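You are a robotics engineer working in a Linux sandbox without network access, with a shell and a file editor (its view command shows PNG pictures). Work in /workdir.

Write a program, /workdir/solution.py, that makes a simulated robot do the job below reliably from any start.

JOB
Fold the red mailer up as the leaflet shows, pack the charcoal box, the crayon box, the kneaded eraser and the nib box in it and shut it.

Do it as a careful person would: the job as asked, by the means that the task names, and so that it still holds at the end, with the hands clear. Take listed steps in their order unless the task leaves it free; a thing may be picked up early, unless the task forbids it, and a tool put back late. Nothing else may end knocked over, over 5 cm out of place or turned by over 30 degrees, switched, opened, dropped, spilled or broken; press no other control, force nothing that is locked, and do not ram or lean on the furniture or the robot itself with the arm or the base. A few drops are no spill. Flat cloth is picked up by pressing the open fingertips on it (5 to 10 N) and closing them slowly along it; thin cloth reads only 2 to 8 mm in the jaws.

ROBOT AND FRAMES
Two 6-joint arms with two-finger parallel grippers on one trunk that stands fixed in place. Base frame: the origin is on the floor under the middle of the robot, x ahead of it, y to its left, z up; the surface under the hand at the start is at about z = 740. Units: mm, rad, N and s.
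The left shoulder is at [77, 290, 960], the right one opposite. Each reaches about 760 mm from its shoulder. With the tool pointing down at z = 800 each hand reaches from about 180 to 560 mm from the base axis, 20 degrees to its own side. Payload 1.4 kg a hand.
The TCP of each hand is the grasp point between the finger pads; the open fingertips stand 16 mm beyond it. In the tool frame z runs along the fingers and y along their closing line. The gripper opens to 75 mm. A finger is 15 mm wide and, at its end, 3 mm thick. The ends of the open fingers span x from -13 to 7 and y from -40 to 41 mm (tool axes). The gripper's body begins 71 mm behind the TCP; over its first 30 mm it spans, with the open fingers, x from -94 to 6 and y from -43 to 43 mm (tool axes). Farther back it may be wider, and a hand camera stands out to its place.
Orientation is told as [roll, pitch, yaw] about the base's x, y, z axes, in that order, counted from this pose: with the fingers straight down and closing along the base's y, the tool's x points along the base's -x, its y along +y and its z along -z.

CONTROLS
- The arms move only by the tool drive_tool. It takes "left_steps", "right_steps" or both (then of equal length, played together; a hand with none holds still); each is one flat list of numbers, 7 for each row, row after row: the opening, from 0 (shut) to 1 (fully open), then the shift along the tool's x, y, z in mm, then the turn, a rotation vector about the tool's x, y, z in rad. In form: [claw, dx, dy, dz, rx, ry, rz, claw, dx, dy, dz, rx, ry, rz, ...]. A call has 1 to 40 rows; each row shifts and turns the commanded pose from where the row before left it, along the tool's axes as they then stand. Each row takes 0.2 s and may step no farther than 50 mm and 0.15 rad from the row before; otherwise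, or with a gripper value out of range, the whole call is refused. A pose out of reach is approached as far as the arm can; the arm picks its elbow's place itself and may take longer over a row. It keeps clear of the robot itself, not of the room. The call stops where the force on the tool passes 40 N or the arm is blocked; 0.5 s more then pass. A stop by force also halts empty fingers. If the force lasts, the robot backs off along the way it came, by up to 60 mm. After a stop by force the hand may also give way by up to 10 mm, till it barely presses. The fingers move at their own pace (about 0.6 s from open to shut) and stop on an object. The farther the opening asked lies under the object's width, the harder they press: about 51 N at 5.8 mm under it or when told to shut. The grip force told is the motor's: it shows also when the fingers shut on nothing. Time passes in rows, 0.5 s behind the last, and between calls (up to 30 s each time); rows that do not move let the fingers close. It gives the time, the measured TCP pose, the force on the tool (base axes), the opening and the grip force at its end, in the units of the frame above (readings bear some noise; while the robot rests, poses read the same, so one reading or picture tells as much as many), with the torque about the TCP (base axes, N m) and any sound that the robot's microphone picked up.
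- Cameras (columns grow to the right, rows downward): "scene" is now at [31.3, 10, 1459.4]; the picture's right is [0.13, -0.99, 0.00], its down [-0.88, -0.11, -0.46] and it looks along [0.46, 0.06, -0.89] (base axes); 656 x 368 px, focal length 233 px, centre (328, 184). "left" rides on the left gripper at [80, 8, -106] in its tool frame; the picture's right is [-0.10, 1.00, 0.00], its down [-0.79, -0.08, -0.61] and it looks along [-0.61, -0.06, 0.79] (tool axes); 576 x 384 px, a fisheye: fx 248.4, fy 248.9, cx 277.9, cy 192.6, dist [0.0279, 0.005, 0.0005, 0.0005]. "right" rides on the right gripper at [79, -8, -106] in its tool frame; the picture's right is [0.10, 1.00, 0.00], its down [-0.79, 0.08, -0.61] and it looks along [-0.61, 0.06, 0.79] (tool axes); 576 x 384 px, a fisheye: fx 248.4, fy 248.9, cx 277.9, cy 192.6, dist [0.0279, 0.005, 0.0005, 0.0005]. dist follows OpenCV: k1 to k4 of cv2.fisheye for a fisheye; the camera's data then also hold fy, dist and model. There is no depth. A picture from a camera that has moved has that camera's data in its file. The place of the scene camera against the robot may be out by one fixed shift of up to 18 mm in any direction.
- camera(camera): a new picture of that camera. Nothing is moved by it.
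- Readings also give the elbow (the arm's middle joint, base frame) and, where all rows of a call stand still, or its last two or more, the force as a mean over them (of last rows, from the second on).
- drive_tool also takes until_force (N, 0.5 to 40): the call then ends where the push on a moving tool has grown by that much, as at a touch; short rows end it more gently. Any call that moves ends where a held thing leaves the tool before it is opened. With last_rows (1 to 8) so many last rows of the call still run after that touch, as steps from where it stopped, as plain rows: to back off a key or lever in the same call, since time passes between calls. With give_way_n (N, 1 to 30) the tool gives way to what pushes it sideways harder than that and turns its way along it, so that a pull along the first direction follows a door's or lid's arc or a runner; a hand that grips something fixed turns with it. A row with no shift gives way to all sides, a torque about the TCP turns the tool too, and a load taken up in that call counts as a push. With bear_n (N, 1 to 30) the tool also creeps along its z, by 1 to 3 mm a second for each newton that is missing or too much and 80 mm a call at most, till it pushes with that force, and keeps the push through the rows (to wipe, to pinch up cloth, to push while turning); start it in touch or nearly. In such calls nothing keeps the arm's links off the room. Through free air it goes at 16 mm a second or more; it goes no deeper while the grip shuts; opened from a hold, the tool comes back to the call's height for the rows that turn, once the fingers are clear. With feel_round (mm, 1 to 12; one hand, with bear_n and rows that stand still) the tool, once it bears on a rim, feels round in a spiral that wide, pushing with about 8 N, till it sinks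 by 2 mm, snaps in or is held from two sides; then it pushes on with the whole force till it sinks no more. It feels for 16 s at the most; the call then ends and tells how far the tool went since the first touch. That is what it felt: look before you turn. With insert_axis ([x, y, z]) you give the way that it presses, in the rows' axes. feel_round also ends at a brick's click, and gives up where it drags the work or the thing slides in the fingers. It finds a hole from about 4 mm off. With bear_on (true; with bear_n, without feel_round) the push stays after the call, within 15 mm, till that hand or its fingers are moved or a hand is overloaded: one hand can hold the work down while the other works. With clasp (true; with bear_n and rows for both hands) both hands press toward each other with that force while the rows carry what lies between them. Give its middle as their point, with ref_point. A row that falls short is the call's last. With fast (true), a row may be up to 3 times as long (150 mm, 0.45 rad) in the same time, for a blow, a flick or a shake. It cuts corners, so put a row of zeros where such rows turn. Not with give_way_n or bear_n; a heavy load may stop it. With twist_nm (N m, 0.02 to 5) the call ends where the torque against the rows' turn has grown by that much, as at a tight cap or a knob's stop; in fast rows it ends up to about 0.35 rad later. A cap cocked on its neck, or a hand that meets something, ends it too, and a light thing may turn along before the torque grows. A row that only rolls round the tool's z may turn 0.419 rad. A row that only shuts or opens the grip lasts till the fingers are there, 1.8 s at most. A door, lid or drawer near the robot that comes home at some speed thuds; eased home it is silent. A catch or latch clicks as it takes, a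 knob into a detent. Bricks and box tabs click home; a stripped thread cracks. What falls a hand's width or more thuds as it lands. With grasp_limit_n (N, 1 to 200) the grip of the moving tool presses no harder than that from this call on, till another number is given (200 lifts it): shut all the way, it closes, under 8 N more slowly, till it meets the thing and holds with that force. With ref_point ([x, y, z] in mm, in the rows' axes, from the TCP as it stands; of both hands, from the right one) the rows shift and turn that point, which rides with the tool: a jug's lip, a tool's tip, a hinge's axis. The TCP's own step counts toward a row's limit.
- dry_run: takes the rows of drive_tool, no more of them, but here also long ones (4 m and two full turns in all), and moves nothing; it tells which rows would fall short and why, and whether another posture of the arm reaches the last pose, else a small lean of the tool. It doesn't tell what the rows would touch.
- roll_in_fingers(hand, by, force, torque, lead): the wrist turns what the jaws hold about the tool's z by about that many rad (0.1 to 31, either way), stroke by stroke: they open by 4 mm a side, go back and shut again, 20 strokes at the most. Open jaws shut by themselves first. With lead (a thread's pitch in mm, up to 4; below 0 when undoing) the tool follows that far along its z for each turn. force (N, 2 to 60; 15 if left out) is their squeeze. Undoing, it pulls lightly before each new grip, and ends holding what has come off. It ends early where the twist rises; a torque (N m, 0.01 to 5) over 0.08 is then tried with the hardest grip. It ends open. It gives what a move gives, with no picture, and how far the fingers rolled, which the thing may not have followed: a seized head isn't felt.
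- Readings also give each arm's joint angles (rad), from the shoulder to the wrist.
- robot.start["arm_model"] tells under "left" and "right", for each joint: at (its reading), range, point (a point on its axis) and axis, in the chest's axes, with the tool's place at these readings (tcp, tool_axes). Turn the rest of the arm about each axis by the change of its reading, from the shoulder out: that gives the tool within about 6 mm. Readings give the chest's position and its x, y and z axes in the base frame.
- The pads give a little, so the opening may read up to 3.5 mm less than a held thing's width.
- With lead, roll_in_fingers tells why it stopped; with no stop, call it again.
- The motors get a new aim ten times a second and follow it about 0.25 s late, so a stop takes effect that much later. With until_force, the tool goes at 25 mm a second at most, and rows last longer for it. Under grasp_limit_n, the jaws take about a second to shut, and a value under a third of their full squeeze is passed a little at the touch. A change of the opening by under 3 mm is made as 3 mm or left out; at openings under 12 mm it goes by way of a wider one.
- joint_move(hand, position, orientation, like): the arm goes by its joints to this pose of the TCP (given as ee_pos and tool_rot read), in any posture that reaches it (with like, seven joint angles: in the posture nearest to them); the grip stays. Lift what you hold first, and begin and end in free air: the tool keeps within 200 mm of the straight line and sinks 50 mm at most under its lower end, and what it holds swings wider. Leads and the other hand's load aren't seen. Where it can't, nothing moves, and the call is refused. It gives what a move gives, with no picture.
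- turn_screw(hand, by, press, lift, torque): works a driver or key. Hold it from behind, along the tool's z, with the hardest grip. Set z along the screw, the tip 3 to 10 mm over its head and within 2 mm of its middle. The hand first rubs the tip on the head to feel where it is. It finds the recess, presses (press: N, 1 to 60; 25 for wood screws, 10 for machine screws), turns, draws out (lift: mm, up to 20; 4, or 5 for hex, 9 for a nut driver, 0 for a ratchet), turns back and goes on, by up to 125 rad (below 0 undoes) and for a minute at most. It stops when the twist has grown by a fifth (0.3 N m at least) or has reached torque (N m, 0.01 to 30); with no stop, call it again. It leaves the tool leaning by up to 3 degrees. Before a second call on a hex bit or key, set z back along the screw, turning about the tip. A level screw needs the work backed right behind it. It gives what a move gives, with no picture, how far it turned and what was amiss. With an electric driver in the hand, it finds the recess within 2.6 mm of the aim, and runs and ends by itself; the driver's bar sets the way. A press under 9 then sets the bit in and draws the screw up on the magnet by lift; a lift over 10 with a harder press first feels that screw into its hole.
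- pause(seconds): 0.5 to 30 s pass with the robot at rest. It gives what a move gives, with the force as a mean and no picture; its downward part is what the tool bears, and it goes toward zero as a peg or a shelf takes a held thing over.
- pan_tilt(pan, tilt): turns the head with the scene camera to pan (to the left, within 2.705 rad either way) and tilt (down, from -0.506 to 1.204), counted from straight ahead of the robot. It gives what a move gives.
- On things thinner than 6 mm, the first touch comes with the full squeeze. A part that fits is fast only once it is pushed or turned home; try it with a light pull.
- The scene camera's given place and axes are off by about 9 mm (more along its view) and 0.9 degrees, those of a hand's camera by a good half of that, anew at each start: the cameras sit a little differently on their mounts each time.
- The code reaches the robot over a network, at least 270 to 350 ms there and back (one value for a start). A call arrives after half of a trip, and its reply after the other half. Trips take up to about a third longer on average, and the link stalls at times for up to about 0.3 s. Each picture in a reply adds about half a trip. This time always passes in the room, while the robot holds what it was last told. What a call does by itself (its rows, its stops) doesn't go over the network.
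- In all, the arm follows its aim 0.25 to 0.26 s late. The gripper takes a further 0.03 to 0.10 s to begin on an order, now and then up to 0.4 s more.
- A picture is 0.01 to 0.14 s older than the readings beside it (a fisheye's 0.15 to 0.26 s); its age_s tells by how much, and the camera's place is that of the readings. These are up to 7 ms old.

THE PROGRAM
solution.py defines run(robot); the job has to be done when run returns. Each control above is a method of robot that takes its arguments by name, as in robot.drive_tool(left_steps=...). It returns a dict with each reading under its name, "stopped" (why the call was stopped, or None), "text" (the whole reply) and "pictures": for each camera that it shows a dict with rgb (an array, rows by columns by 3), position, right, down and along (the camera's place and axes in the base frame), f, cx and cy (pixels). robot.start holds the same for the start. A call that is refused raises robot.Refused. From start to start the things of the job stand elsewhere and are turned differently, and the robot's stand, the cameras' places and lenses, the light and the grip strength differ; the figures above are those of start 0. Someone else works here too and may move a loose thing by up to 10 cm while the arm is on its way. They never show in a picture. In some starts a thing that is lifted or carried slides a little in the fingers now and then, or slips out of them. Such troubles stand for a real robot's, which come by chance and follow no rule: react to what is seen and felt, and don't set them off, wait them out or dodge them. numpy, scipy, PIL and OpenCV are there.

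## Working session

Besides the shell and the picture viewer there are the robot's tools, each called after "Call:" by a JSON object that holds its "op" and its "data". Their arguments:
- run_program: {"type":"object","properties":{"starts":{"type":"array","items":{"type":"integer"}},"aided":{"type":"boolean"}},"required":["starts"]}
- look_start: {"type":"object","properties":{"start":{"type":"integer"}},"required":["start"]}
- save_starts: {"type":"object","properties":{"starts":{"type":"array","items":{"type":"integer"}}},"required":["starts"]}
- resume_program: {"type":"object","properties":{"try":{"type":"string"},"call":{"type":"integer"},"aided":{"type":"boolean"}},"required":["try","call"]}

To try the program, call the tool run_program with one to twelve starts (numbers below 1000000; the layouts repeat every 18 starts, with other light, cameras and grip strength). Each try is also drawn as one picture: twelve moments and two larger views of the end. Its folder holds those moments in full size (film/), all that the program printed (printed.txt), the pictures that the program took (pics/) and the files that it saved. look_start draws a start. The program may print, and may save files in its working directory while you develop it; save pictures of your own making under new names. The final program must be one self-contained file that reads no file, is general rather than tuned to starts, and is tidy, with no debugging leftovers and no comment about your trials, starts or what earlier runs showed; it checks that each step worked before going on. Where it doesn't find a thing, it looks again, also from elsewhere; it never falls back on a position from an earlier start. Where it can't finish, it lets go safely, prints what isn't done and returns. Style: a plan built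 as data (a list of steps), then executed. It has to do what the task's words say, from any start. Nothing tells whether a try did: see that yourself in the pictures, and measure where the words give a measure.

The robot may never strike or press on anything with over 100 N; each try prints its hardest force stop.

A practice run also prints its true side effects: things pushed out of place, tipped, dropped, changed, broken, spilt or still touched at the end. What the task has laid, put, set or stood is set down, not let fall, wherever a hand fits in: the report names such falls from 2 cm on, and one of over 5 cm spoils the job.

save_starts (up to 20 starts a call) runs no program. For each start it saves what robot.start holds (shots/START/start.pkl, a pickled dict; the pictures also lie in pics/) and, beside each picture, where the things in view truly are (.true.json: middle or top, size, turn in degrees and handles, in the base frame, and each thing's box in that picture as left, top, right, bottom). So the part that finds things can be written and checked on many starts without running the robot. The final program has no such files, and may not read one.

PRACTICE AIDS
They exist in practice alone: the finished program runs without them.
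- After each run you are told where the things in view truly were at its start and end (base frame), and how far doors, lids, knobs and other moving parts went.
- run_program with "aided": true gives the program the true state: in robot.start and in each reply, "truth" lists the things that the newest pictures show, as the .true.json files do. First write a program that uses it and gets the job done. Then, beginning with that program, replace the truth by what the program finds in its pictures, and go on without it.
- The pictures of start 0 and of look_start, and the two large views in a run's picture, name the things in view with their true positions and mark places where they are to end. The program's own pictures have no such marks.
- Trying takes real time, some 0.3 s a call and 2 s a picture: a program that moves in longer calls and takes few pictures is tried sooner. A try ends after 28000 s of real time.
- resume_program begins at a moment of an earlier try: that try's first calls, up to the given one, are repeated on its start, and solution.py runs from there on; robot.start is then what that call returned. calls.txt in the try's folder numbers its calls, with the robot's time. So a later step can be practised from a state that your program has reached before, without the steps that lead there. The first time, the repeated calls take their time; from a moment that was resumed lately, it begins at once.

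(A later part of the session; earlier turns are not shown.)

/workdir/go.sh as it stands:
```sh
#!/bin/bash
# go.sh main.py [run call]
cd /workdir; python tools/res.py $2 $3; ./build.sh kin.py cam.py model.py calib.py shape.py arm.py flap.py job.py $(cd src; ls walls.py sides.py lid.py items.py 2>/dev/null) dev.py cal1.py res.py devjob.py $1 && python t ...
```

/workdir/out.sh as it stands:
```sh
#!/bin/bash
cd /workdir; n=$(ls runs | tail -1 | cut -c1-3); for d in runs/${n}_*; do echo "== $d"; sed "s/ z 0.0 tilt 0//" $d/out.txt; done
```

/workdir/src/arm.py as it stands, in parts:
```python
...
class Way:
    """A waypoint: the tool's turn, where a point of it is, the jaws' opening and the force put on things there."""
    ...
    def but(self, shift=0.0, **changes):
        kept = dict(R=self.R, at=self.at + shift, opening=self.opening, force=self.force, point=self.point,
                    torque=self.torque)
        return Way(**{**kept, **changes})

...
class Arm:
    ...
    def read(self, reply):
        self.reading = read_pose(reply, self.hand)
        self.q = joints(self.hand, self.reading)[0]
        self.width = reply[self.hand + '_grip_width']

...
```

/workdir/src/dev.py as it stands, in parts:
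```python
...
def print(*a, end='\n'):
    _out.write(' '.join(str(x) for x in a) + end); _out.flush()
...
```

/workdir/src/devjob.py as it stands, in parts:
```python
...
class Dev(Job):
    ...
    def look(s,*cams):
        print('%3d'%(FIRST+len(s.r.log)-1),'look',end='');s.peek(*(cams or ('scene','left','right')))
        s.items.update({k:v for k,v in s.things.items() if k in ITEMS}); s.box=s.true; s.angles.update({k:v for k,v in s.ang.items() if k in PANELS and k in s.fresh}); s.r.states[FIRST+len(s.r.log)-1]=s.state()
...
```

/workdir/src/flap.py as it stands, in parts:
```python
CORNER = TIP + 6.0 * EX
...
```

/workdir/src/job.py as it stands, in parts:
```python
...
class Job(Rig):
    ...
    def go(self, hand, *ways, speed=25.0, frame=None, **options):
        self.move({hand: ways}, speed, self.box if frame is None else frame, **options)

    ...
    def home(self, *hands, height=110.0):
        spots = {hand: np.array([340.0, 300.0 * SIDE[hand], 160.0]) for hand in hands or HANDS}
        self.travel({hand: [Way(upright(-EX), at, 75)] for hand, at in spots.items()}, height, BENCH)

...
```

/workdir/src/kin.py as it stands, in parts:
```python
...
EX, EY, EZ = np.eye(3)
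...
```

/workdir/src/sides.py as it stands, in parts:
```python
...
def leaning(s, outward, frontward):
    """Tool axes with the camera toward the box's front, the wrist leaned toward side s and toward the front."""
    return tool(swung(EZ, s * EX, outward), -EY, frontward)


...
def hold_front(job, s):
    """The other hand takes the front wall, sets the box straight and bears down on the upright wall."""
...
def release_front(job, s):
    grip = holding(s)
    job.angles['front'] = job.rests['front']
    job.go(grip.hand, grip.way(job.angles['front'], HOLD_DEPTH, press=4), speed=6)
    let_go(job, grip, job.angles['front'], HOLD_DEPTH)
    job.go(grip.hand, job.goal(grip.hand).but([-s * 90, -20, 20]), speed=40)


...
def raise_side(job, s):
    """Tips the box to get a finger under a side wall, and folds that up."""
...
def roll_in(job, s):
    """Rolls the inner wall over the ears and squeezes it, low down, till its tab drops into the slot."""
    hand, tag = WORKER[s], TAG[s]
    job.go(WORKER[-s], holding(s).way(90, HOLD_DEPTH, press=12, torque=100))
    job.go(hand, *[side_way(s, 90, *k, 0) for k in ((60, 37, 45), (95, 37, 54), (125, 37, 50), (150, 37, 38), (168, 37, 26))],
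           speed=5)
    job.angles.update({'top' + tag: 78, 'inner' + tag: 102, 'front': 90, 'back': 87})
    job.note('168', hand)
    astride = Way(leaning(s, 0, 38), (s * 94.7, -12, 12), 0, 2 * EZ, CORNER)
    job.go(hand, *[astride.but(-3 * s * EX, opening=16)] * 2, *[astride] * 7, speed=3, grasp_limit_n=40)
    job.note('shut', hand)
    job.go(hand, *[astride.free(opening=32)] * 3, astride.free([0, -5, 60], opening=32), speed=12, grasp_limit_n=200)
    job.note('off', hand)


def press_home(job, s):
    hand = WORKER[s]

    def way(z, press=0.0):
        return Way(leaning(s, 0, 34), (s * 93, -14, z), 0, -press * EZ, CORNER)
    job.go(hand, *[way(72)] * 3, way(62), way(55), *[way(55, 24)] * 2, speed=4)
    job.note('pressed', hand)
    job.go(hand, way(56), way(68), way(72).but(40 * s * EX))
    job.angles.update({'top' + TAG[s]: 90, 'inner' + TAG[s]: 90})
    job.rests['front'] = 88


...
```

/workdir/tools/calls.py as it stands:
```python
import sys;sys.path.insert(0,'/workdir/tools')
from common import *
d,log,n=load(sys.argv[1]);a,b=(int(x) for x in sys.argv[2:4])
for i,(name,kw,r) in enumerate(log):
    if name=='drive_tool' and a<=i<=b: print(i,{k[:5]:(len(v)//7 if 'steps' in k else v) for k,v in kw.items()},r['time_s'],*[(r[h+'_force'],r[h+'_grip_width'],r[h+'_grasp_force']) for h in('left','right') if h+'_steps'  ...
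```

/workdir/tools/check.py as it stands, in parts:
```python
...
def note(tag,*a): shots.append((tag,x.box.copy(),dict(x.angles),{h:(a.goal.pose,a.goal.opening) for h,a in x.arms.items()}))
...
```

Call:
{"op": "resume_program", "data": {"try": "050_start1", "call": 151, "aided": true}}

```text
start 1: the program ran to its end; ended at 444 s after 27 calls; force stops 0; side effects: kit box left inner is still touched; picture: runs/052_start1/film.png
truly, at the start (base frame, mm): red mailer middle [377.0, 3.0, 741.0], turned -87.0 degrees; charcoal box middle [542.0, 316.0, 748.0], turned -117.0 degrees; red mailer inside top [381.0, 3.0, 743.0], turned -87.0 degrees; crayon box middle [357.0, -305.0, 748.0], turned -44.0 degrees; kneaded eraser middle [378.0, 283.0, 748.0], turned 107.0 degrees; nib box middle [585.0, -254.0, 748.0], turned 97.0 degrees; red mailer right front ear middle [306.0, -118.0, 741.0], turned to -0.0 degrees (shut 90.0, open 0.0); red mailer left front ear middle [295.0, 117.0, 741.0], turned to -0.0 degrees (shut 90.0, open 0.0); red mailer left wall top middle [370.0, 158.0, 741.0], turned to -0.0 degrees (shut 90.0, open 0.0); red mailer left inner wall middle [368.0, 187.0, 741.0], turned to 0.0 degrees (shut 90.0, open 0.0); red mailer left outer wall middle [371.0, 128.0, 741.0], turned to -0.0 degrees (shut 90.0, open 0.0); red mailer right outer wall middle [383.0, -122.0, 741.0], turned to -0.0 degrees (shut 90.0, open 0.0); red mailer right wall top middle [384.0, -152.0, 741.0], turned to -0.0 degrees (shut 90.0, open 0.0); red mailer right inner wall middle [386.0, -180.0, 741.0], turned to 0.0 degrees (shut 90.0, open 0.0); red mailer front wall middle [299.0, -1.0, 741.0], turned to 0.0 degrees (shut 90.0, open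 0.0); red mailer left back ear middle [448.0, 124.0, 741.0], turned to 0.0 degrees (shut 90.0, open 0.0)
truly, at the end (base frame, mm): red mailer middle [460.0, -6.0, 741.0], turned -88.0 degrees; charcoal box middle [542.0, 316.0, 748.0], turned -117.0 degrees; red mailer inside top [464.0, -6.0, 743.0], turned -88.0 degrees; crayon box middle [347.0, -384.0, 748.0], turned 0.0 degrees; kneaded eraser middle [375.0, 294.0, 748.0], turned 179.0 degrees; nib box middle [546.0, -372.0, 748.0], turned 30.0 degrees; red mailer left front ear middle [407.0, 89.0, 775.0], turned to 86.3 degrees (shut 90.0, open 0.0); red mailer front wall middle [392.0, -8.0, 762.0], turned to 51.2 degrees (shut 90.0, open 0.0); red mailer left inner wall middle [457.0, 103.0, 797.0], turned to 60.5 degrees (shut 90.0, open 0.0); red mailer left outer wall middle [457.0, 110.0, 761.0], turned to 47.3 degrees (shut 90.0, open 0.0); red mailer left wall top middle [456.0, 128.0, 784.0], turned to 50.3 degrees (shut 90.0, open 0.0); red mailer left back ear middle [489.0, 92.0, 769.0], turned to 84.6 degrees (shut 90.0, open 0.0); red mailer back wall middle [514.0, -4.0, 768.0], turned to 84.5 degrees (shut 90.0, open 0.0); red mailer left lid wing middle [518.0, 102.0, 845.0], turned to 1.2 degrees (shut 90.0, open 0.0); red mailer lid middle [521.0, -4.0, 844.0], turned to 0.3 degrees (shut 90.0, open 0.0); red mailer right front ear middle [413.0, -104.0, 775.0], turned to 85.9 degrees (shut 90.0, open 0.0)
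truly, parts that move: red mailer right front ear turns from 90 (shut) to 0 (open) degrees: -0 at the start, -0 to 85.9 on the way, 85.9 at the end; red mailer left front ear turns from 90 (shut) to 0 (open) degrees: -0 at the start, -0 to 90.1 on the way, 86.3 at the end; red mailer left wall top turns from 90 (shut) to 0 (open) degrees: -0 at the start, -0 to 95.9 on the way, 50.3 at the end; red mailer left inner wall turns from 90 (shut) to 0 (open) degrees: 0 at the start, 0 to 110.4 on the way, 60.5 at the end; red mailer left outer wall turns from 90 (shut) to 0 (open) degrees: -0 at the start, -0 to 90.5 on the way, 47.3 at the end; red mailer right outer wall turns from 90 (shut) to 0 (open) degrees: -0 at the start, -0 to 1.2 on the way, 0.7 at the end; red mailer right wall top turns from 90 (shut) to 0 (open) degrees: -0 at the start, -0 to -0 on the way, -0 at the end; red mailer right inner wall turns from 90 (shut) to 0 (open) degrees: 0 at the start, 0 to 0 on the way, 0 at the end
```

```bash
cd /workdir && ./out.sh
```

```text
== runs/052_start1
151 look  | box [-0.  1. -0.] {'back ear L': 90.1, 'front ear L': 90.1, 'top L': 9.8, 'inner L': 8.3, 'outer L': 90.5}
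156 168 l [-74.7 -18.1  15.5] goal [-82.1 -10.   19.4] F [-3.3  1.4 -4. ] w 26.3  | box [ 0.  0. -0.] {'top L': 95.9, 'inner L': 64.6, 'front': 89.2}
158 shut l [-95.2 -15.3  15.1] goal [-94.7 -12.   12. ] F [ 0.8  3.  -2.3] w 8.5  | box [ 1.  2. -1.] {'top L': 69.6, 'inner L': 110.4}
160 off l [-94.8 -17.   71.6] goal [-94.7 -17.   72. ] F [-0.1 -0.5  0.7] w 31.4  | box [ 1.  1. -1.] {'back ear L': 84.6, 'front ear L': 86.4, 'top L': 52.2, 'inner L': 60.3, 'outer L': 51.5}
162 pressed l [-90.1 -14.2  53.1] goal [-93. -14.  55.] F [ -0.5  -0.6 -23. ] w 0.0  | box [ 1.  1. -1.] {'back ear L': 86.5, 'top L': 48.6, 'inner L': 72.9}
165 look  | box [ 1.  1. -1.] {'lid': 0.4, 'back': 86.2}
173 look  | box [-1. 10.  3.] {'back ear L': 84.6, 'inner L': 60.2}
Traceback (most recent call last):
  File "solution.py", line 1124, in run
    try: main(Dev(robot))
         ~~~~^^^^^^^^^^^^
  File "solution.py", line 1131, in main
    hold_front(job,1);job.look('left','scene')
    ~~~~~~~~~~^^^^^^^
  File "solution.py", line 798, in hold_front
    carry(job, grip, slide(job.box, job.facing(), 1.0))
    ~~~~~^^^^^^^^^^^^^^^^^^^^^^^^^^^^^^^^^^^^^^^^^^^^^^
  File "solution.py", line 773, in carry
    raise Trouble('the front wall was missed')
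<run_path>.Trouble: the front wall was missed
```

```bash
cd /workdir && cat > src/m6.py <<'E'
def main(job):
    s,hand,other=-1,'left','right'
    W=lambda z,w,F=0:Way(leaning(s,0,38),(s*94.7,-14,z),w,(0,0,-F),CORNER)
    def rep(t): job.note(t,hand);print('    ',[job.ang.get(k) for k in('outer L','top L','inner L')],job.r.log[-2][2][hand+'_grasp_force'] if len(job.r.log)>2 else 0)
    job.go(hand,*[W(15,0)]*3,grasp_limit_n=10);rep('10')
    job.go(hand,*[W(15,0)]*3,grasp_limit_n=5);rep('5')
    job.go(hand,W(13,0,7),W(7,0,9),W(7,0,9),speed=3);rep('slid')
    job.go(hand,W(8,0),W(8,0),W(8,0),grasp_limit_n=3);rep('3')
    job.go(hand,W(8,0),W(8,0),W(8,0),grasp_limit_n=1);rep('1')
    job.go(hand,*[W(8,20)]*4);rep('open')
    P=lambda y,z,lean,F=0:Way(leaning(s,0,lean),(s*94.7,y,z),14,(0,0,-F),CORNER)
    job.go(hand,P(0,30,42),P(22,30,50),speed=6,grasp_limit_n=10);rep('lean')
    job.go(hand,P(22,14,50),P(22,14,50),speed=3);rep('14')
    job.go(hand,P(22,8,50),P(22,8,50,8),speed=3);rep('8')
    job.go(hand,P(22,8,50,18),P(22,8,50,18),speed=3);rep('18');job.look()
E
./go.sh m6.py 52 158 | grep -v LID
```

```text
1 card left row 0/3 0 f-2 front ear L go
2 card left row 0/3 0 f-2 front ear L go
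3 card left row 0/7 0 f-2 front ear L go
4 card left row 0/5 0 f-2 front ear L go
5 card left row 0/3 0 f-2 front ear L go
6 card left row 0/5 0 f-3 front go
7 card left row 0/9 1 f-3 front go
8 card left row 6/7 0 body top L go
9 card left row 0/6 0 body inner L go
10 card left row 0/5 0 body inner L go
ok 10 calls 20 s
```

Call:
{"op": "resume_program", "data": {"try": "052_start1", "call": 158, "aided": true}}

```text
start 1: the program ran to its end; ended at 433 s after 23 calls; force stops 0; side effects: kit box is still touched; kit box front is still touched; kit box left side is still touched; kit box left inner is still touched; kit box left roll is still touched; picture: runs/053_start1/film.png
truly, at the start (base frame, mm): red mailer middle [377.0, 3.0, 741.0], turned -87.0 degrees; charcoal box middle [542.0, 316.0, 748.0], turned -117.0 degrees; red mailer inside top [381.0, 3.0, 743.0], turned -87.0 degrees; crayon box middle [357.0, -305.0, 748.0], turned -44.0 degrees; kneaded eraser middle [378.0, 283.0, 748.0], turned 107.0 degrees; nib box middle [585.0, -254.0, 748.0], turned 97.0 degrees; red mailer right front ear middle [306.0, -118.0, 741.0], turned to -0.0 degrees (shut 90.0, open 0.0); red mailer left front ear middle [295.0, 117.0, 741.0], turned to -0.0 degrees (shut 90.0, open 0.0); red mailer left wall top middle [370.0, 158.0, 741.0], turned to -0.0 degrees (shut 90.0, open 0.0); red mailer left inner wall middle [368.0, 187.0, 741.0], turned to 0.0 degrees (shut 90.0, open 0.0); red mailer left outer wall middle [371.0, 128.0, 741.0], turned to -0.0 degrees (shut 90.0, open 0.0); red mailer right outer wall middle [383.0, -122.0, 741.0], turned to -0.0 degrees (shut 90.0, open 0.0); red mailer right wall top middle [384.0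, -152.0, 741.0], turned to -0.0 degrees (shut 90.0, open 0.0); red mailer right inner wall middle [386.0, -180.0, 741.0], turned to 0.0 degrees (shut 90.0, open 0.0); red mailer front wall middle [299.0, -1.0, 741.0], turned to 0.0 degrees (shut 90.0, open 0.0); red mailer left back ear middle [448.0, 124.0, 741.0], turned to 0.0 degrees (shut 90.0, open 0.0)
truly, at the end (base frame, mm): red mailer middle [453.0, -8.0, 741.0], turned -92.0 degrees; charcoal box middle [542.0, 316.0, 748.0], turned -117.0 degrees; red mailer inside top [457.0, -8.0, 743.0], turned -92.0 degrees; crayon box middle [347.0, -384.0, 748.0], turned 0.0 degrees; kneaded eraser middle [375.0, 294.0, 748.0], turned 179.0 degrees; nib box middle [546.0, -372.0, 748.0], turned 30.0 degrees; red mailer left outer wall middle [457.0, 91.0, 768.0], turned to 89.6 degrees (shut 90.0, open 0.0); red mailer left inner wall middle [456.0, 83.0, 771.0], turned to 105.7 degrees (shut 90.0, open 0.0); red mailer left back ear middle [488.0, 87.0, 768.0], turned to 89.4 degrees (shut 90.0, open 0.0); red mailer left front ear middle [427.0, 88.0, 767.0], turned to 89.4 degrees (shut 90.0, open 0.0); red mailer left wall top middle [457.0, 88.0, 796.0], turned to 70.0 degrees (shut 90.0, open 0.0); red mailer right front ear middle [421.0, -103.0, 767.0], turned to 85.9 degrees (shut 90.0, open 0.0); red mailer front wall middle [401.0, -6.0, 768.0], turned to 88.8 degrees (shut 90.0, open 0.0); red mailer right outer wall middle [449.0, -133.0, 742.0], turned to 1.0 degrees (shut 90.0, open 0.0); red mailer right back ear middle [482.0, -107.0, 768.0], turned to 80.7 degrees (shut 90.0, open 0.0); red mailer left lid wing middle [516.0, 97.0, 845.0], turned to 1.2 degrees (shut 90.0, open 0.0)
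truly, parts that move: red mailer right front ear turns from 90 (shut) to 0 (open) degrees: -0 at the start, -0 to 85.9 on the way, 85.9 at the end; red mailer left front ear turns from 90 (shut) to 0 (open) degrees: -0 at the start, -0 to 90.1 on the way, 89.4 at the end; red mailer left wall top turns from 90 (shut) to 0 (open) degrees: -0 at the start, -0 to 95.9 on the way, 70 at the end; red mailer left inner wall turns from 90 (shut) to 0 (open) degrees: 0 at the start, 0 to 110.5 on the way, 105.7 at the end; red mailer left outer wall turns from 90 (shut) to 0 (open) degrees: -0 at the start, -0 to 90.5 on the way, 89.6 at the end; red mailer right outer wall turns from 90 (shut) to 0 (open) degrees: -0 at the start, -0 to 1.2 on the way, 1 at the end; red mailer right wall top turns from 90 (shut) to 0 (open) degrees: -0 at the start, -0 to -0 on the way, -0 at the end; red mailer right inner wall turns from 90 (shut) to 0 (open) degrees: 0 at the start, 0 to 0 on the way, 0 at the end
```

```bash
cd /workdir && ./out.sh
```

```text
== runs/053_start1
159 10 l [-94.  -15.8  15.5] goal [-94.7 -14.   15. ] F [ 0.1  0.3 -0.7] w 8.5  | box [ 1.  2. -1.] z 1.0 tilt 0 {'top L': 69.6, 'inner L': 110.5}
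     [90.0, 69.6, 110.5] 37.6
161 5 l [-94.1 -16.   15.4] goal [-94.7 -14.   15. ] F [ 0.1  0.5 -0.8] w 8.5  | box [ 1.  2. -1.] z 1.0 tilt 0 {}
     [90.0, 69.6, 110.5] 37.4
163 slid l [-92.5 -15.4  15. ] goal [-94.7 -14.    7. ] F [  1.2   3.9 -16.1] w 8.5  | box [ 1.  2. -1.] {}
     [90.1, 69.6, 110.5] 37.6
165 3 l [-94.2 -15.9  15. ] goal [-94.7 -14.    8. ] F [ 1.   3.1 -4.8] w 8.5  | box [ 1.  2. -1.] {}
     [90.1, 69.6, 110.5] 37.2
167 1 l [-94.2 -15.9  15. ] goal [-94.7 -14.    8. ] F [ 1.   3.1 -4.8] w 8.5  | box [ 1.  2. -1.] {}
     [90.1, 69.6, 110.5] 37.1
169 open l [-90.7 -12.   16.9] goal [-94.7 -14.    8. ] F [ 0.5  1.9 -3.9] w 19.6  | box [ 1.  2. -1.] {'inner L': 98.1}
     [88.8, 69.2, 98.1] 0.8
171 lean l [-92.7   3.7  16.5] goal [-94.7  22.   30. ] F [-0.9  2.9  0.4] w 13.3  | box [ 2.  5. -2.] {'top L': 71.1, 'inner L': 103.9}
     [89.5, 71.1, 103.9] 1.8
173 14 l [-91.8  16.4  12.9] goal [-94.7  22.   14. ] F [ 0.   3.2 -3.3] w 13.3  | box [ 2.  5. -2.] {'back': 85.6}
     [89.5, 71.1, 103.9] 1.4
175 8 l [-89.8  19.6   7.1] goal [-94.7  22.    8. ] F [-0.7  0.5 -9. ] w 13.7  | box [ 2.  5. -2.] {}
     [89.5, 71.0, 104.0] 4.9
177 18 l [-89.8  17.2   2.6] goal [-94.7  22.    8. ] F [ -1.1  -0.9 -16.5] w 13.3  | box [ 2.  4. -2.] {'inner L': 105.7}
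     [89.6, 70.0, 105.7] 2.9
178 look  | box [ 2.  4. -2.] {}
```

```bash
cd /workdir && cat > src/m6.py <<'E'
def main(job):
    s,hand,other=-1,'left','right'
    W=lambda z,w,F=0:Way(leaning(s,0,38),(s*94.7,-14,z),w,(0,0,-F),CORNER)
    def rep(t): job.note(t,hand);print('    ',[job.ang.get(k) for k in('outer L','top L','inner L')],job.r.log[-2][2][hand+'_grasp_force'] if len(job.r.log)>2 else 0)
    for N in (5,8):
        job.go(hand,*[W(15,15)]*2,W(28,15),W(28,15),speed=4);rep('up')
        job.go(hand,*[W(28,0)]*8,grasp_limit_n=N);rep('N%d'%N)
        job.go(hand,W(26,0,N),W(14,0,1.5*N),W(14,0,1.5*N),speed=3);rep('slid')
    job.go(hand,*[W(14,24)]*4);rep('open')
E
./go.sh m6.py 52 158 | tail -1
```

```text
ok 7 calls 18 s
```

Call:
{"op": "resume_program", "data": {"try": "052_start1", "call": 158, "aided": true}}

```text
start 1: the program ran to its end; ended at 429 s after 14 calls; force stops 0; side effects: kit box front is still touched; picture: runs/054_start1/film.png
truly, at the start (base frame, mm): red mailer middle [377.0, 3.0, 741.0], turned -87.0 degrees; charcoal box middle [542.0, 316.0, 748.0], turned -117.0 degrees; red mailer inside top [381.0, 3.0, 743.0], turned -87.0 degrees; crayon box middle [357.0, -305.0, 748.0], turned -44.0 degrees; kneaded eraser middle [378.0, 283.0, 748.0], turned 107.0 degrees; nib box middle [585.0, -254.0, 748.0], turned 97.0 degrees; red mailer right front ear middle [306.0, -118.0, 741.0], turned to -0.0 degrees (shut 90.0, open 0.0); red mailer left front ear middle [295.0, 117.0, 741.0], turned to -0.0 degrees (shut 90.0, open 0.0); red mailer left wall top middle [370.0, 158.0, 741.0], turned to -0.0 degrees (shut 90.0, open 0.0); red mailer left inner wall middle [368.0, 187.0, 741.0], turned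 to 0.0 degrees (shut 90.0, open 0.0); red mailer left outer wall middle [371.0, 128.0, 741.0], turned to -0.0 degrees (shut 90.0, open 0.0); red mailer right outer wall middle [383.0, -122.0, 741.0], turned to -0.0 degrees (shut 90.0, open 0.0); red mailer right wall top middle [384.0, -152.0, 741.0], turned to -0.0 degrees (shut 90.0, open 0.0); red mailer right inner wall middle [386.0, -180.0, 741.0], turned to 0.0 degrees (shut 90.0, open 0.0); red mailer front wall middle [299.0, -1.0, 741.0], turned to 0.0 degrees (shut 90.0, open 0.0); red mailer left back ear middle [448.0, 124.0, 741.0], turned to 0.0 degrees (shut 90.0, open 0.0)
truly, at the end (base frame, mm): red mailer middle [450.0, -7.0, 741.0], turned -90.0 degrees; charcoal box middle [542.0, 316.0, 748.0], turned -117.0 degrees; red mailer inside top [454.0, -7.0, 743.0], turned -90.0 degrees; crayon box middle [347.0, -384.0, 748.0], turned 0.0 degrees; kneaded eraser middle [375.0, 294.0, 748.0], turned 179.0 degrees; nib box middle [546.0, -372.0, 748.0], turned 30.0 degrees; red mailer left front ear middle [421.0, 88.0, 767.0], turned to 89.4 degrees (shut 90.0, open 0.0); red mailer left outer wall middle [451.0, 92.0, 768.0], turned to 89.6 degrees (shut 90.0, open 0.0); red mailer left inner wall middle [451.0, 85.0, 770.0], turned to 102.4 degrees (shut 90.0, open 0.0); red mailer left wall top middle [451.0, 88.0, 795.0], turned to 76.6 degrees (shut 90.0, open 0.0); red mailer right front ear middle [420.0, -103.0, 767.0], turned to 85.9 degrees (shut 90.0, open 0.0); red mailer left back ear middle [482.0, 88.0, 768.0], turned to 89.4 degrees (shut 90.0, open 0.0); red mailer front wall middle [398.0, -7.0, 768.0], turned to 88.8 degrees (shut 90.0, open 0.0); red mailer right outer wall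 middle [449.0, -132.0, 742.0], turned to 1.0 degrees (shut 90.0, open 0.0); red mailer right back ear middle [481.0, -106.0, 768.0], turned to 80.7 degrees (shut 90.0, open 0.0); red mailer left lid wing middle [511.0, 99.0, 845.0], turned to 1.2 degrees (shut 90.0, open 0.0)
truly, parts that move: red mailer right front ear turns from 90 (shut) to 0 (open) degrees: -0 at the start, -0 to 85.9 on the way, 85.9 at the end; red mailer left front ear turns from 90 (shut) to 0 (open) degrees: -0 at the start, -0 to 89.8 on the way, 89.4 at the end; red mailer left wall top turns from 90 (shut) to 0 (open) degrees: -0 at the start, -0 to 76.6 on the way, 76.6 at the end; red mailer left inner wall turns from 90 (shut) to 0 (open) degrees: 0 at the start, 0 to 110.4 on the way, 102.4 at the end; red mailer left outer wall turns from 90 (shut) to 0 (open) degrees: -0 at the start, -0 to 90.3 on the way, 89.6 at the end; red mailer right outer wall turns from 90 (shut) to 0 (open) degrees: -0 at the start, -0 to 1 on the way, 1 at the end; red mailer right wall top turns from 90 (shut) to 0 (open) degrees: -0 at the start, -0 to -0 on the way, -0 at the end; red mailer right inner wall turns from 90 (shut) to 0 (open) degrees: 0 at the start, 0 to 0 on the way, 0 at the end
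```

```bash
cd /workdir && ./out.sh
```

```text
== runs/054_start1
159 up l [-92.1 -16.   23.6] goal [-94.7 -14.   28. ] F [-0.7 -1.   2.1] w 14.8  | box [ 1.  1. -1.] {'top L': 72.9, 'inner L': 98.3}
     [89.1, 72.9, 98.3] 0.7
161 N5 l [-95.  -15.7  23.9] goal [-94.7 -14.   28. ] F [-0.3 -0.8  1.8] w 8.9  | box [ 1.  1. -1.] z 1.0 tilt 0 {'top L': 69.9, 'inner L': 110.1}
     [90.0, 69.9, 110.1] 22.0
163 slid l [-93.2 -15.2  23.5] goal [-94.7 -14.   14. ] F [  1.5   4.7 -15.6] w 8.9  | box [ 1.  1. -0.] {}
     [90.3, 70.2, 109.8] 22.6
165 up l [-92.8 -18.2  22.2] goal [-94.7 -14.   28. ] F [-0.9 -1.1  2.8] w 15.2  | box [ 1.  1. -0.] {'top L': 72.0, 'inner L': 99.3}
     [89.1, 72.0, 99.3] 0.9
167 N8 l [-94.6 -18.   22.5] goal [-94.7 -14.   28. ] F [-0.4 -0.7  1.9] w 8.9  | box [ 1.  1. -0.] {'top L': 69.7, 'inner L': 110.4}
     [90.2, 69.7, 110.4] 18.8
169 slid l [-92.9 -16.1  22.1] goal [-94.7 -14.   14. ] F [  1.2   4.1 -19.6] w 8.9  | box [ 1.  1. -0.] {'top L': 76.3, 'inner L': 104.0}
     [90.0, 76.3, 104.0] 19.9
171 open l [-97.  -14.6  11.6] goal [-94.7 -14.   14. ] F [-0.3 -1.2  2. ] w 24.1  | box [ 1.  1. -0.] {}
     [89.6, 76.6, 102.4] 0.1
```

```bash
cd /workdir && cat > src/m6.py <<'E'
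def main(job):
    s,hand,other=-1,'left','right'
    W=lambda z,w,F=0:Way(leaning(s,0,38),(s*94.7,-14,z),w,(0,0,-F),CORNER)
    def rep(t): job.note(t,hand);print('    ',[job.ang.get(k) for k in('outer L','top L','inner L')],job.r.log[-2][2][hand+'_grasp_force'] if len(job.r.log)>2 else 0)
    job.go(hand,*[W(15,7.5)]*5);rep('7.5')
    job.go(hand,W(15,7.5,10),W(15,7.5,10),speed=3);rep('10')
    job.go(hand,W(15,7.5,18),W(15,7.5,18),speed=3);rep('18')
    job.go(hand,W(15,7.5,26),W(15,7.5,26),speed=3);rep('26')
    job.go(hand,W(12,7.5),*[W(12,24)]*4);rep('open')
E
./go.sh m6.py 52 158 | tail -1
```

```text
ok 5 calls 11 s
```

Call:
{"op": "resume_program", "data": {"try": "052_start1", "call": 158, "aided": true}}

```text
start 1: the program ran to its end; ended at 420 s after 10 calls; force stops 0; side effects: kit box front is still touched; kit box left inner is still touched; picture: runs/055_start1/film.png
truly, at the start (base frame, mm): red mailer middle [377.0, 3.0, 741.0], turned -87.0 degrees; charcoal box middle [542.0, 316.0, 748.0], turned -117.0 degrees; red mailer inside top [381.0, 3.0, 743.0], turned -87.0 degrees; crayon box middle [357.0, -305.0, 748.0], turned -44.0 degrees; kneaded eraser middle [378.0, 283.0, 748.0], turned 107.0 degrees; nib box middle [585.0, -254.0, 748.0], turned 97.0 degrees; red mailer right front ear middle [306.0, -118.0, 741.0], turned to -0.0 degrees (shut 90.0, open 0.0); red mailer left front ear middle [295.0, 117.0, 741.0], turned to -0.0 degrees (shut 90.0, open 0.0); red mailer left wall top middle [370.0, 158.0, 741.0], turned to -0.0 degrees (shut 90.0, open 0.0); red mailer left inner wall middle [368.0, 187.0, 741.0], turned to 0.0 degrees (shut 90.0, open 0.0); red mailer left outer wall middle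 [371.0, 128.0, 741.0], turned to -0.0 degrees (shut 90.0, open 0.0); red mailer right outer wall middle [383.0, -122.0, 741.0], turned to -0.0 degrees (shut 90.0, open 0.0); red mailer right wall top middle [384.0, -152.0, 741.0], turned to -0.0 degrees (shut 90.0, open 0.0); red mailer right inner wall middle [386.0, -180.0, 741.0], turned to 0.0 degrees (shut 90.0, open 0.0); red mailer front wall middle [299.0, -1.0, 741.0], turned to 0.0 degrees (shut 90.0, open 0.0); red mailer left back ear middle [448.0, 124.0, 741.0], turned to 0.0 degrees (shut 90.0, open 0.0)
truly, at the end (base frame, mm): red mailer middle [451.0, -7.0, 741.0], turned -91.0 degrees; charcoal box middle [542.0, 316.0, 748.0], turned -117.0 degrees; red mailer inside top [455.0, -7.0, 743.0], turned -91.0 degrees; crayon box middle [347.0, -384.0, 748.0], turned 0.0 degrees; kneaded eraser middle [375.0, 294.0, 748.0], turned 179.0 degrees; nib box middle [546.0, -372.0, 748.0], turned 30.0 degrees; red mailer left front ear middle [422.0, 89.0, 767.0], turned to 89.3 degrees (shut 90.0, open 0.0); red mailer left inner wall middle [452.0, 79.0, 772.0], turned to 95.4 degrees (shut 90.0, open 0.0); red mailer left outer wall middle [452.0, 92.0, 768.0], turned to 88.6 degrees (shut 90.0, open 0.0); red mailer left wall top middle [452.0, 90.0, 796.0], turned to 69.3 degrees (shut 90.0, open 0.0); red mailer right front ear middle [420.0, -103.0, 767.0], turned to 85.9 degrees (shut 90.0, open 0.0); red mailer left back ear middle [483.0, 88.0, 768.0], turned to 89.3 degrees (shut 90.0, open 0.0); red mailer front wall middle [399.0, -6.0, 768.0], turned to 89.0 degrees (shut 90.0, open 0.0); red mailer right outer wall middle [449.0, -132.0, 742.0], turned to 1.0 degrees (shut 90.0, open 0.0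); red mailer right back ear middle [481.0, -106.0, 768.0], turned to 80.7 degrees (shut 90.0, open 0.0); red mailer left lid wing middle [511.0, 98.0, 845.0], turned to 1.2 degrees (shut 90.0, open 0.0)
truly, parts that move: red mailer right front ear turns from 90 (shut) to 0 (open) degrees: -0 at the start, -0 to 85.9 on the way, 85.9 at the end; red mailer left front ear turns from 90 (shut) to 0 (open) degrees: -0 at the start, -0 to 89.7 on the way, 89.3 at the end; red mailer left wall top turns from 90 (shut) to 0 (open) degrees: -0 at the start, -0 to 69.7 on the way, 69.3 at the end; red mailer left inner wall turns from 90 (shut) to 0 (open) degrees: 0 at the start, 0 to 110.4 on the way, 95.4 at the end; red mailer left outer wall turns from 90 (shut) to 0 (open) degrees: -0 at the start, -0 to 90.2 on the way, 88.6 at the end; red mailer right outer wall turns from 90 (shut) to 0 (open) degrees: -0 at the start, -0 to 1 on the way, 1 at the end; red mailer right wall top turns from 90 (shut) to 0 (open) degrees: -0 at the start, -0 to -0 on the way, -0 at the end; red mailer right inner wall turns from 90 (shut) to 0 (open) degrees: 0 at the start, 0 to 0 on the way, 0 at the end
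```

```bash
cd /workdir && ./out.sh
```

```text
== runs/055_start1
159 7.5 l [-94.  -15.9  15.3] goal [-94.7 -14.   15. ] F [ 0.2  0.6 -0.9] w 8.5  | box [ 1.  2. -1.] z 1.0 tilt 0 {'top L': 69.7, 'inner L': 110.4}
     [90.0, 69.7, 110.4] 37.6
161 10 l [-92.7 -14.9  15.5] goal [-94.7 -14.   15. ] F [  0.1   0.3 -10.8] w 8.5  | box [ 1.  2. -1.] z 1.0 tilt 0 {}
     [90.0, 69.6, 110.4] 37.5
163 18 l [-92.4 -15.5  15.3] goal [-94.7 -14.   15. ] F [  0.1   0.5 -19. ] w 8.5  | box [ 1.  2. -1.] {}
     [90.0, 69.7, 110.4] 37.9
165 26 l [-93.  -15.9  12.8] goal [-94.7 -14.   15. ] F [ -0.1  -0.4 -25.6] w 8.5  | box [ 1.  2. -1.] {}
     [90.0, 69.7, 110.4] 37.7
167 open l [-90.7 -12.9  17.1] goal [-94.7 -14.   12. ] F [ 0.3  1.5 -3. ] w 23.7  | box [ 1.  2. -1.] {'inner L': 95.5}
     [88.6, 69.3, 95.5] 0.4
```

```bash
cd /workdir && cat > src/m6.py <<'E'
def main(job):
    s,hand,other=-1,'left','right'
    W=lambda z,w,F=0,t=0:Way(leaning(s,0,38),(s*94.7,-14,z),w,(0,0,-F),CORNER,s*t*EY)
    def rep(t): job.note(t,hand);print('    ',[job.ang.get(k) for k in('outer L','top L','inner L')],job.r.log[-2][2][hand+'_grasp_force'] if len(job.r.log)>2 else 0)
    for t in (0,250,500,800,1100):
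        job.go(hand,*[W(15,0,22,t)]*3,speed=3);rep('t%d'%t)
    job.go(hand,W(15,0),*[W(15,24)]*4);rep('open')
E
./go.sh m6.py 52 158 | tail -1
```

```text
ok 6 calls 12 s
```

Call:
{"op": "resume_program", "data": {"try": "052_start1", "call": 158, "aided": true}}

```text
start 1: the program ran to its end; ended at 422 s after 12 calls; force stops 0; side effects: kit box front is still touched; kit box left inner is still touched; picture: runs/056_start1/film.png
truly, at the start (base frame, mm): red mailer middle [377.0, 3.0, 741.0], turned -87.0 degrees; charcoal box middle [542.0, 316.0, 748.0], turned -117.0 degrees; red mailer inside top [381.0, 3.0, 743.0], turned -87.0 degrees; crayon box middle [357.0, -305.0, 748.0], turned -44.0 degrees; kneaded eraser middle [378.0, 283.0, 748.0], turned 107.0 degrees; nib box middle [585.0, -254.0, 748.0], turned 97.0 degrees; red mailer right front ear middle [306.0, -118.0, 741.0], turned to -0.0 degrees (shut 90.0, open 0.0); red mailer left front ear middle [295.0, 117.0, 741.0], turned to -0.0 degrees (shut 90.0, open 0.0); red mailer left wall top middle [370.0, 158.0, 741.0], turned to -0.0 degrees (shut 90.0, open 0.0); red mailer left inner wall middle [368.0, 187.0, 741.0], turned to 0.0 degrees (shut 90.0, open 0.0); red mailer left outer wall middle [371.0, 128.0, 741.0], turned to -0.0 degrees (shut 90.0, open 0.0); red mailer right outer wall middle [383.0, -122.0, 741.0], turned to -0.0 degrees (shut 90.0, open 0.0); red mailer right wall top middle [384.0, -152.0, 741.0], turned to -0.0 degrees (shut 90.0, open 0.0); red mailer right inner wall middle [386.0, -180.0, 741.0], turned to 0.0 degrees (shut 90.0, open 0.0); red mailer front wall middle [299.0, -1.0, 741.0], turned to 0.0 degrees (shut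 90.0, open 0.0); red mailer left back ear middle [448.0, 124.0, 741.0], turned to 0.0 degrees (shut 90.0, open 0.0)
truly, at the end (base frame, mm): red mailer middle [451.0, -7.0, 741.0], turned -91.0 degrees; charcoal box middle [542.0, 316.0, 748.0], turned -117.0 degrees; red mailer inside top [455.0, -7.0, 743.0], turned -91.0 degrees; crayon box middle [347.0, -384.0, 748.0], turned 0.0 degrees; kneaded eraser middle [375.0, 294.0, 748.0], turned 179.0 degrees; nib box middle [546.0, -372.0, 748.0], turned 30.0 degrees; red mailer left front ear middle [423.0, 89.0, 767.0], turned to 89.3 degrees (shut 90.0, open 0.0); red mailer left inner wall middle [452.0, 80.0, 772.0], turned to 97.2 degrees (shut 90.0, open 0.0); red mailer left outer wall middle [452.0, 92.0, 768.0], turned to 88.8 degrees (shut 90.0, open 0.0); red mailer left wall top middle [452.0, 89.0, 796.0], turned to 69.8 degrees (shut 90.0, open 0.0); red mailer right front ear middle [420.0, -103.0, 767.0], turned to 85.9 degrees (shut 90.0, open 0.0); red mailer left back ear middle [483.0, 88.0, 768.0], turned to 89.3 degrees (shut 90.0, open 0.0); red mailer front wall middle [399.0, -6.0, 768.0], turned to 89.0 degrees (shut 90.0, open 0.0); red mailer right outer wall middle [449.0, -132.0, 742.0], turned to 1.0 degrees (shut 90.0, open 0.0); red mailer right back ear middle [481.0, -106.0, 768.0], turned to 80.7 degrees (shut 90.0, open 0.0); red mailer left lid wing middle [511.0, 98.0, 845.0], turned to 1.2 degrees (shut 90.0, open 0.0)
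truly, parts that move: red mailer right front ear turns from 90 (shut) to 0 (open) degrees: -0 at the start, -0 to 85.9 on the way, 85.9 at the end; red mailer left front ear turns from 90 (shut) to 0 (open) degrees: -0 at the start, -0 to 89.7 on the way, 89.3 at the end; red mailer left wall top turns from 90 (shut) to 0 (open) degrees: -0 at the start, -0 to 69.8 on the way, 69.8 at the end; red mailer left inner wall turns from 90 (shut) to 0 (open) degrees: 0 at the start, 0 to 110.4 on the way, 97.2 at the end; red mailer left outer wall turns from 90 (shut) to 0 (open) degrees: -0 at the start, -0 to 90.2 on the way, 88.8 at the end; red mailer right outer wall turns from 90 (shut) to 0 (open) degrees: -0 at the start, -0 to 1 on the way, 1 at the end; red mailer right wall top turns from 90 (shut) to 0 (open) degrees: -0 at the start, -0 to -0 on the way, -0 at the end; red mailer right inner wall turns from 90 (shut) to 0 (open) degrees: 0 at the start, 0 to 0 on the way, 0 at the end
```

```bash
cd /workdir && ./out.sh
```

```text
== runs/056_start1
159 t0 l [-92.2 -14.5  16.8] goal [-94.7 -14.   15. ] F [  0.1   0.  -22.3] w 8.5  | box [ 1.  2. -1.] {'top L': 69.8, 'inner L': 110.3}
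     [90.0, 69.8, 110.3] 37.6
161 t250 l [-92.9 -14.4  16.3] goal [-94.7 -14.   15. ] F [  1.2   0.1 -22.6] w 8.5  | box [ 1.  2. -1.] {}
     [90.0, 69.8, 110.3] 37.5
163 t500 l [-92.5 -15.2  14.8] goal [-94.7 -14.   15. ] F [  2.3   0.3 -23.1] w 8.5  | box [ 1.  2. -1.] {}
     [90.0, 69.8, 110.3] 38.1
165 t800 l [-91.9 -15.7  14.7] goal [-94.7 -14.   15. ] F [  3.6   0.8 -23.9] w 8.5  | box [ 1.  2. -1.] {}
     [90.0, 69.8, 110.3] 38.0
167 t1100 l [-91.5 -15.6  15.1] goal [-94.7 -14.   15. ] F [  5.    1.2 -24.7] w 8.5  | box [ 1.  2. -1.] {}
     [90.0, 69.8, 110.3] 38.4
169 open l [-91.8 -13.8  16.5] goal [-94.7 -14.   15. ] F [-0.3 -0.2  0.4] w 23.7  | box [ 1.  2. -1.] {'inner L': 97.2}
     [88.8, 69.8, 97.2] 0.1
```

```bash
cd /workdir && python tools/calls.py 47 0 9; python tools/calls.py 50 38 42; python tools/calls.py 45 0 16;cat > src/m6.py <<'E'
def main(job):
    s,hand,other=-1,'left','right'
    W=lambda z,w,F=0,t=0:Way(leaning(s,0,38),(s*94.7,-14,z),w,(0,0,-F),CORNER,s*t*EY)
    def rep(t): job.note(t,hand);print('    ',[job.ang.get(k) for k in('outer L','top L','inner L')],job.r.log[-2][2][hand+'_grasp_force'] if len(job.r.log)>2 else 0)
    for w in (8.5,7.5,6.5):
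        job.go(hand,*[W(15,15)]*2,W(30,15),W(30,15),speed=4,grasp_limit_n=200);rep('up')
        job.go(hand,*[W(28,w)]*4);rep('w%.1f'%w)
        job.go(hand,W(26,w,12),W(24,w,15),speed=3);rep('15')
        job.go(hand,W(24,w,28),W(24,w,28),speed=3);rep('28')
    job.go(hand,W(15,w),*[W(15,24)]*4);rep('open')
E
./go.sh m6.py 52 158 | tail -1
```

```text
1 {'left_': 15} 349.0 ([-0.2, 0.7, 0.5], 30.0, 0.2)
2 {'left_': 15} 353.5 ([-1.8, 0.2, 11.6], 2.6, 53.2)
4 {'right': 2} 355.2 ([0.3, 0.3, 11.5], 8.9, 12.6)
6 {'right': 7} 358.0 ([1.0, 1.4, 14.9], 9.2, 11.4)
8 {'right': 9} 361.4 ([-2.7, -0.6, 0.7], 20.0, 0.1)
39 {'left_': 22, 'grasp': 13} 405.6 ([1.1, 0.0, -0.7], 16.3, 1.6)
40 {'left_': 17, 'grasp': 13} 409.8 ([-2.5, -0.1, 25.0], 8.9, 24.4)
42 {'left_': 16, 'grasp': 200} 414.6 ([-0.9, 0.1, -2.1], 30.0, 0.1)
1 {'right': 8} 330.8 ([0.0, 1.0, -4.0], 11.8, 1.2)
3 {'right': 6, 'grasp': 8} 333.8 ([0.6, 0.5, -0.7], 9.2, 5.1)
5 {'right': 11} 337.3 ([1.4, -0.5, 16.0], 9.2, 6.1)
7 {'right': 7} 340.1 ([-3.3, -1.0, 2.2], 14.4, 0.4)
9 {'right': 8} 343.1 ([0.3, 0.9, -2.7], 12.9, 1.2)
11 {'right': 6, 'grasp': 15} 345.9 ([-0.5, 0.1, -0.5], 8.5, 21.0)
13 {'right': 13} 349.9 ([-5.6, -3.4, 28.4], 9.2, 23.6)
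15 {'right': 9} 353.4 ([-0.3, -0.4, -1.0], 14.1, 1.0)
ok 13 calls 31 s
```

Call:
{"op": "resume_program", "data": {"try": "052_start1", "call": 158, "aided": true}}

```text
start 1: the program ran to its end; ended at 418 s after 9 calls; force stops 1, the hardest at 40 N; side effects: kit box front is still touched; picture: runs/057_start1/film.png
truly, at the start (base frame, mm): red mailer middle [377.0, 3.0, 741.0], turned -87.0 degrees; charcoal box middle [542.0, 316.0, 748.0], turned -117.0 degrees; red mailer inside top [381.0, 3.0, 743.0], turned -87.0 degrees; crayon box middle [357.0, -305.0, 748.0], turned -44.0 degrees; kneaded eraser middle [378.0, 283.0, 748.0], turned 107.0 degrees; nib box middle [585.0, -254.0, 748.0], turned 97.0 degrees; red mailer right front ear middle [306.0, -118.0, 741.0], turned to -0.0 degrees (shut 90.0, open 0.0); red mailer left front ear middle [295.0, 117.0, 741.0], turned to -0.0 degrees (shut 90.0, open 0.0); red mailer left wall top middle [370.0, 158.0, 741.0], turned to -0.0 degrees (shut 90.0, open 0.0); red mailer left inner wall middle [368.0, 187.0, 741.0], turned to 0.0 degrees (shut 90.0, open 0.0); red mailer left outer wall middle [371.0, 128.0, 741.0], turned to -0.0 degrees (shut 90.0, open 0.0); red mailer right outer wall middle [383.0, -122.0, 741.0], turned to -0.0 degrees (shut 90.0, open 0.0); red mailer right wall top middle [384.0, -152.0, 741.0], turned to -0.0 degrees (shut 90.0, open 0.0); red mailer right inner wall middle [386.0, -180.0, 741.0], turned to 0.0 degrees (shut 90.0, open 0.0); red mailer front wall middle [299.0, -1.0, 741.0], turned to 0.0 degrees (shut 90.0, open 0.0); red mailer left back ear middle [448.0, 124.0, 741.0], turned to 0.0 degrees (shut 90.0, open 0.0)
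truly, at the end (base frame, mm): red mailer middle [448.0, -4.0, 742.0], turned -89.0 degrees; charcoal box middle [542.0, 316.0, 748.0], turned -117.0 degrees; red mailer inside top [452.0, -4.0, 743.0], turned -89.0 degrees; crayon box middle [347.0, -384.0, 748.0], turned 0.0 degrees; kneaded eraser middle [375.0, 294.0, 748.0], turned 179.0 degrees; nib box middle [546.0, -372.0, 748.0], turned 30.0 degrees; red mailer left front ear middle [417.0, 90.0, 768.0], turned to 89.4 degrees (shut 90.0, open 0.0); red mailer left outer wall middle [447.0, 94.0, 769.0], turned to 89.5 degrees (shut 90.0, open 0.0); red mailer left inner wall middle [447.0, 87.0, 770.0], turned to 97.9 degrees (shut 90.0, open 0.0); red mailer left wall top middle [447.0, 91.0, 796.0], turned to 81.2 degrees (shut 90.0, open 0.0); red mailer right front ear middle [420.0, -101.0, 767.0], turned to 85.9 degrees (shut 90.0, open 0.0); red mailer left back ear middle [476.0, 91.0, 768.0], turned to 89.4 degrees (shut 90.0, open 0.0); red mailer front wall middle [396.0, -5.0, 768.0], turned to 89.0 degrees (shut 90.0, open 0.0); red mailer right back ear middle [480.0, -102.0, 767.0], turned to 80.7 degrees (shut 90.0, open 0.0); red mailer right outer wall middle [450.0, -129.0, 742.0], turned to 1.0 degrees (shut 90.0, open 0.0); red mailer left lid wing middle [500.0, 102.0, 846.0], turned to 1.2 degrees (shut 90.0, open 0.0)
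truly, parts that move: red mailer right front ear turns from 90 (shut) to 0 (open) degrees: -0 at the start, -0 to 85.9 on the way, 85.9 at the end; red mailer left front ear turns from 90 (shut) to 0 (open) degrees: -0 at the start, -0 to 89.7 on the way, 89.4 at the end; red mailer left wall top turns from 90 (shut) to 0 (open) degrees: -0 at the start, -0 to 81.2 on the way, 81.2 at the end; red mailer left inner wall turns from 90 (shut) to 0 (open) degrees: 0 at the start, 0 to 110.4 on the way, 97.9 at the end; red mailer left outer wall turns from 90 (shut) to 0 (open) degrees: -0 at the start, -0 to 90.2 on the way, 89.5 at the end; red mailer right outer wall turns from 90 (shut) to 0 (open) degrees: -0 at the start, -0 to 1 on the way, 1 at the end; red mailer right wall top turns from 90 (shut) to 0 (open) degrees: -0 at the start, -0 to -0 on the way, -0 at the end; red mailer right inner wall turns from 90 (shut) to 0 (open) degrees: 0 at the start, 0 to 0 on the way, 0 at the end
```

```bash
cd /workdir && ./out.sh
```

```text
== runs/057_start1
159 up l [-92.5 -16.2  25.3] goal [-94.7 -14.   30. ] F [-0.7 -1.1  2.3] w 14.8  | box [ 1.  1. -1.] {'top L': 72.7, 'inner L': 97.9}
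     [89.1, 72.7, 97.9] 0.7
161 w8.5 l [-94.5 -15.9  25.2] goal [-94.7 -14.   28. ] F [-0.   0.1  0.2] w 9.2  | box [ 1.  1. -1.] {'top L': 70.0, 'inner L': 110.0}
     [90.1, 70.0, 110.0] 8.4
TEXT ['heard: click']
163 15 l [-91.9 -13.7  23. ] goal [-94.7 -14.   24. ] F [ -0.2  -0.4 -14.5] w 9.6  | box [ 1.  1. -1.] {'top L': 80.4, 'inner L': 100.0}
     [89.7, 80.4, 100.0] 11.1
165 28 l [-92.  -17.8  12.8] goal [-94.7 -14.   24. ] F [ -1.5  -3.5 -21.7] w 9.2  | box [ 1.  1. -0.] {}
     [89.6, 81.0, 99.4] 9.6
TEXT ['stops so far: 1, the hardest at 40 N', 'stopped in row 2 (left hand): the force on the tool passed its limit at 40 N (the readings are from after the stop); the commanded pose is now the measured one']
,grasp_limit_n=200);rep('up')
    ~~~~~~^^^^^^^^^^^^^^^^^^^^^^^^^^^^^^^^^^^^^^^^^^^^^^^^^^^^^^^^^^^^^^^^
  File "solution.py", line 637, in go
    self.move({hand: ways}, speed, self.box if frame is None else frame, **options)
    ~~~~~~~~~^^^^^^^^^^^^^^^^^^^^^^^^^^^^^^^^^^^^^^^^^^^^^^^^^^^^^^^^^^^^^^^^^^^^^^
  File "solution.py", line 1101, in move
    try: Job.move(s,*a,**k)
         ~~~~~~~~^^^^^^^^^^
  File "solution.py", line 513, in move
    raise Trouble('a move was cut short: ' + why)
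<run_path>.Trouble: a move was cut short: stopped in row 2 (left hand): the force on the tool passed its limit at 40 N (the readings are from after the stop); the commanded pose is now the measured one
```

```bash
cd /workdir && python - <<'E'
p='src/sides.py';s=open(p).read()
i=s.index("    astride = Way(leaning");j=s.index('def press_home')
s=s[:i]+'''
    def astride(z, opening, press=0.0):
        return Way(leaning(s, 0, 38), (s * 94.7, -13, z), opening, -press * EZ, CORNER)
    job.heard = ''
    job.go(hand, *[astride(14, 16, -2).but(-3 * s * EX)] * 2, *[astride(14, 0, -2)] * 3, speed=3)
    for opening in (8.5, 9.2, 7.8):
        job.go(hand, *[astride(15, 15)] * 2, *[astride(31, 15)] * 2, *[astride(29, opening)] * 4,
               astride(27, opening, 12), *[astride(21, opening, 17)] * 3, astride(19, opening), speed=4)
        job.note('stroke', hand)
        if 'click' in job.heard:
            break
    job.go(hand, *[astride(19, 32)] * 3, astride(72, 32).but(-5 * EY), speed=12)
    job.rests['front'] = 84
    job.note('off', hand)


'''+s[j:]
open(p,'w').write(s)
E
cat > src/m5.py <<'E'
def main(job):
    job.look();roll_in(job,-1);job.home('left');job.look()
    release_front(job,-1);job.look('right');job.home('right');job.look()
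    hold_front(job,1);job.look('left','scene')
    raise_side(job,1);job.look();roll_in(job,1);job.home('right');job.look()
    release_front(job,1);job.look('left');job.home('left');job.look()
E
./go.sh m5.py 50 151 | tail -1
```

```text
ok 34 calls 112 s
```

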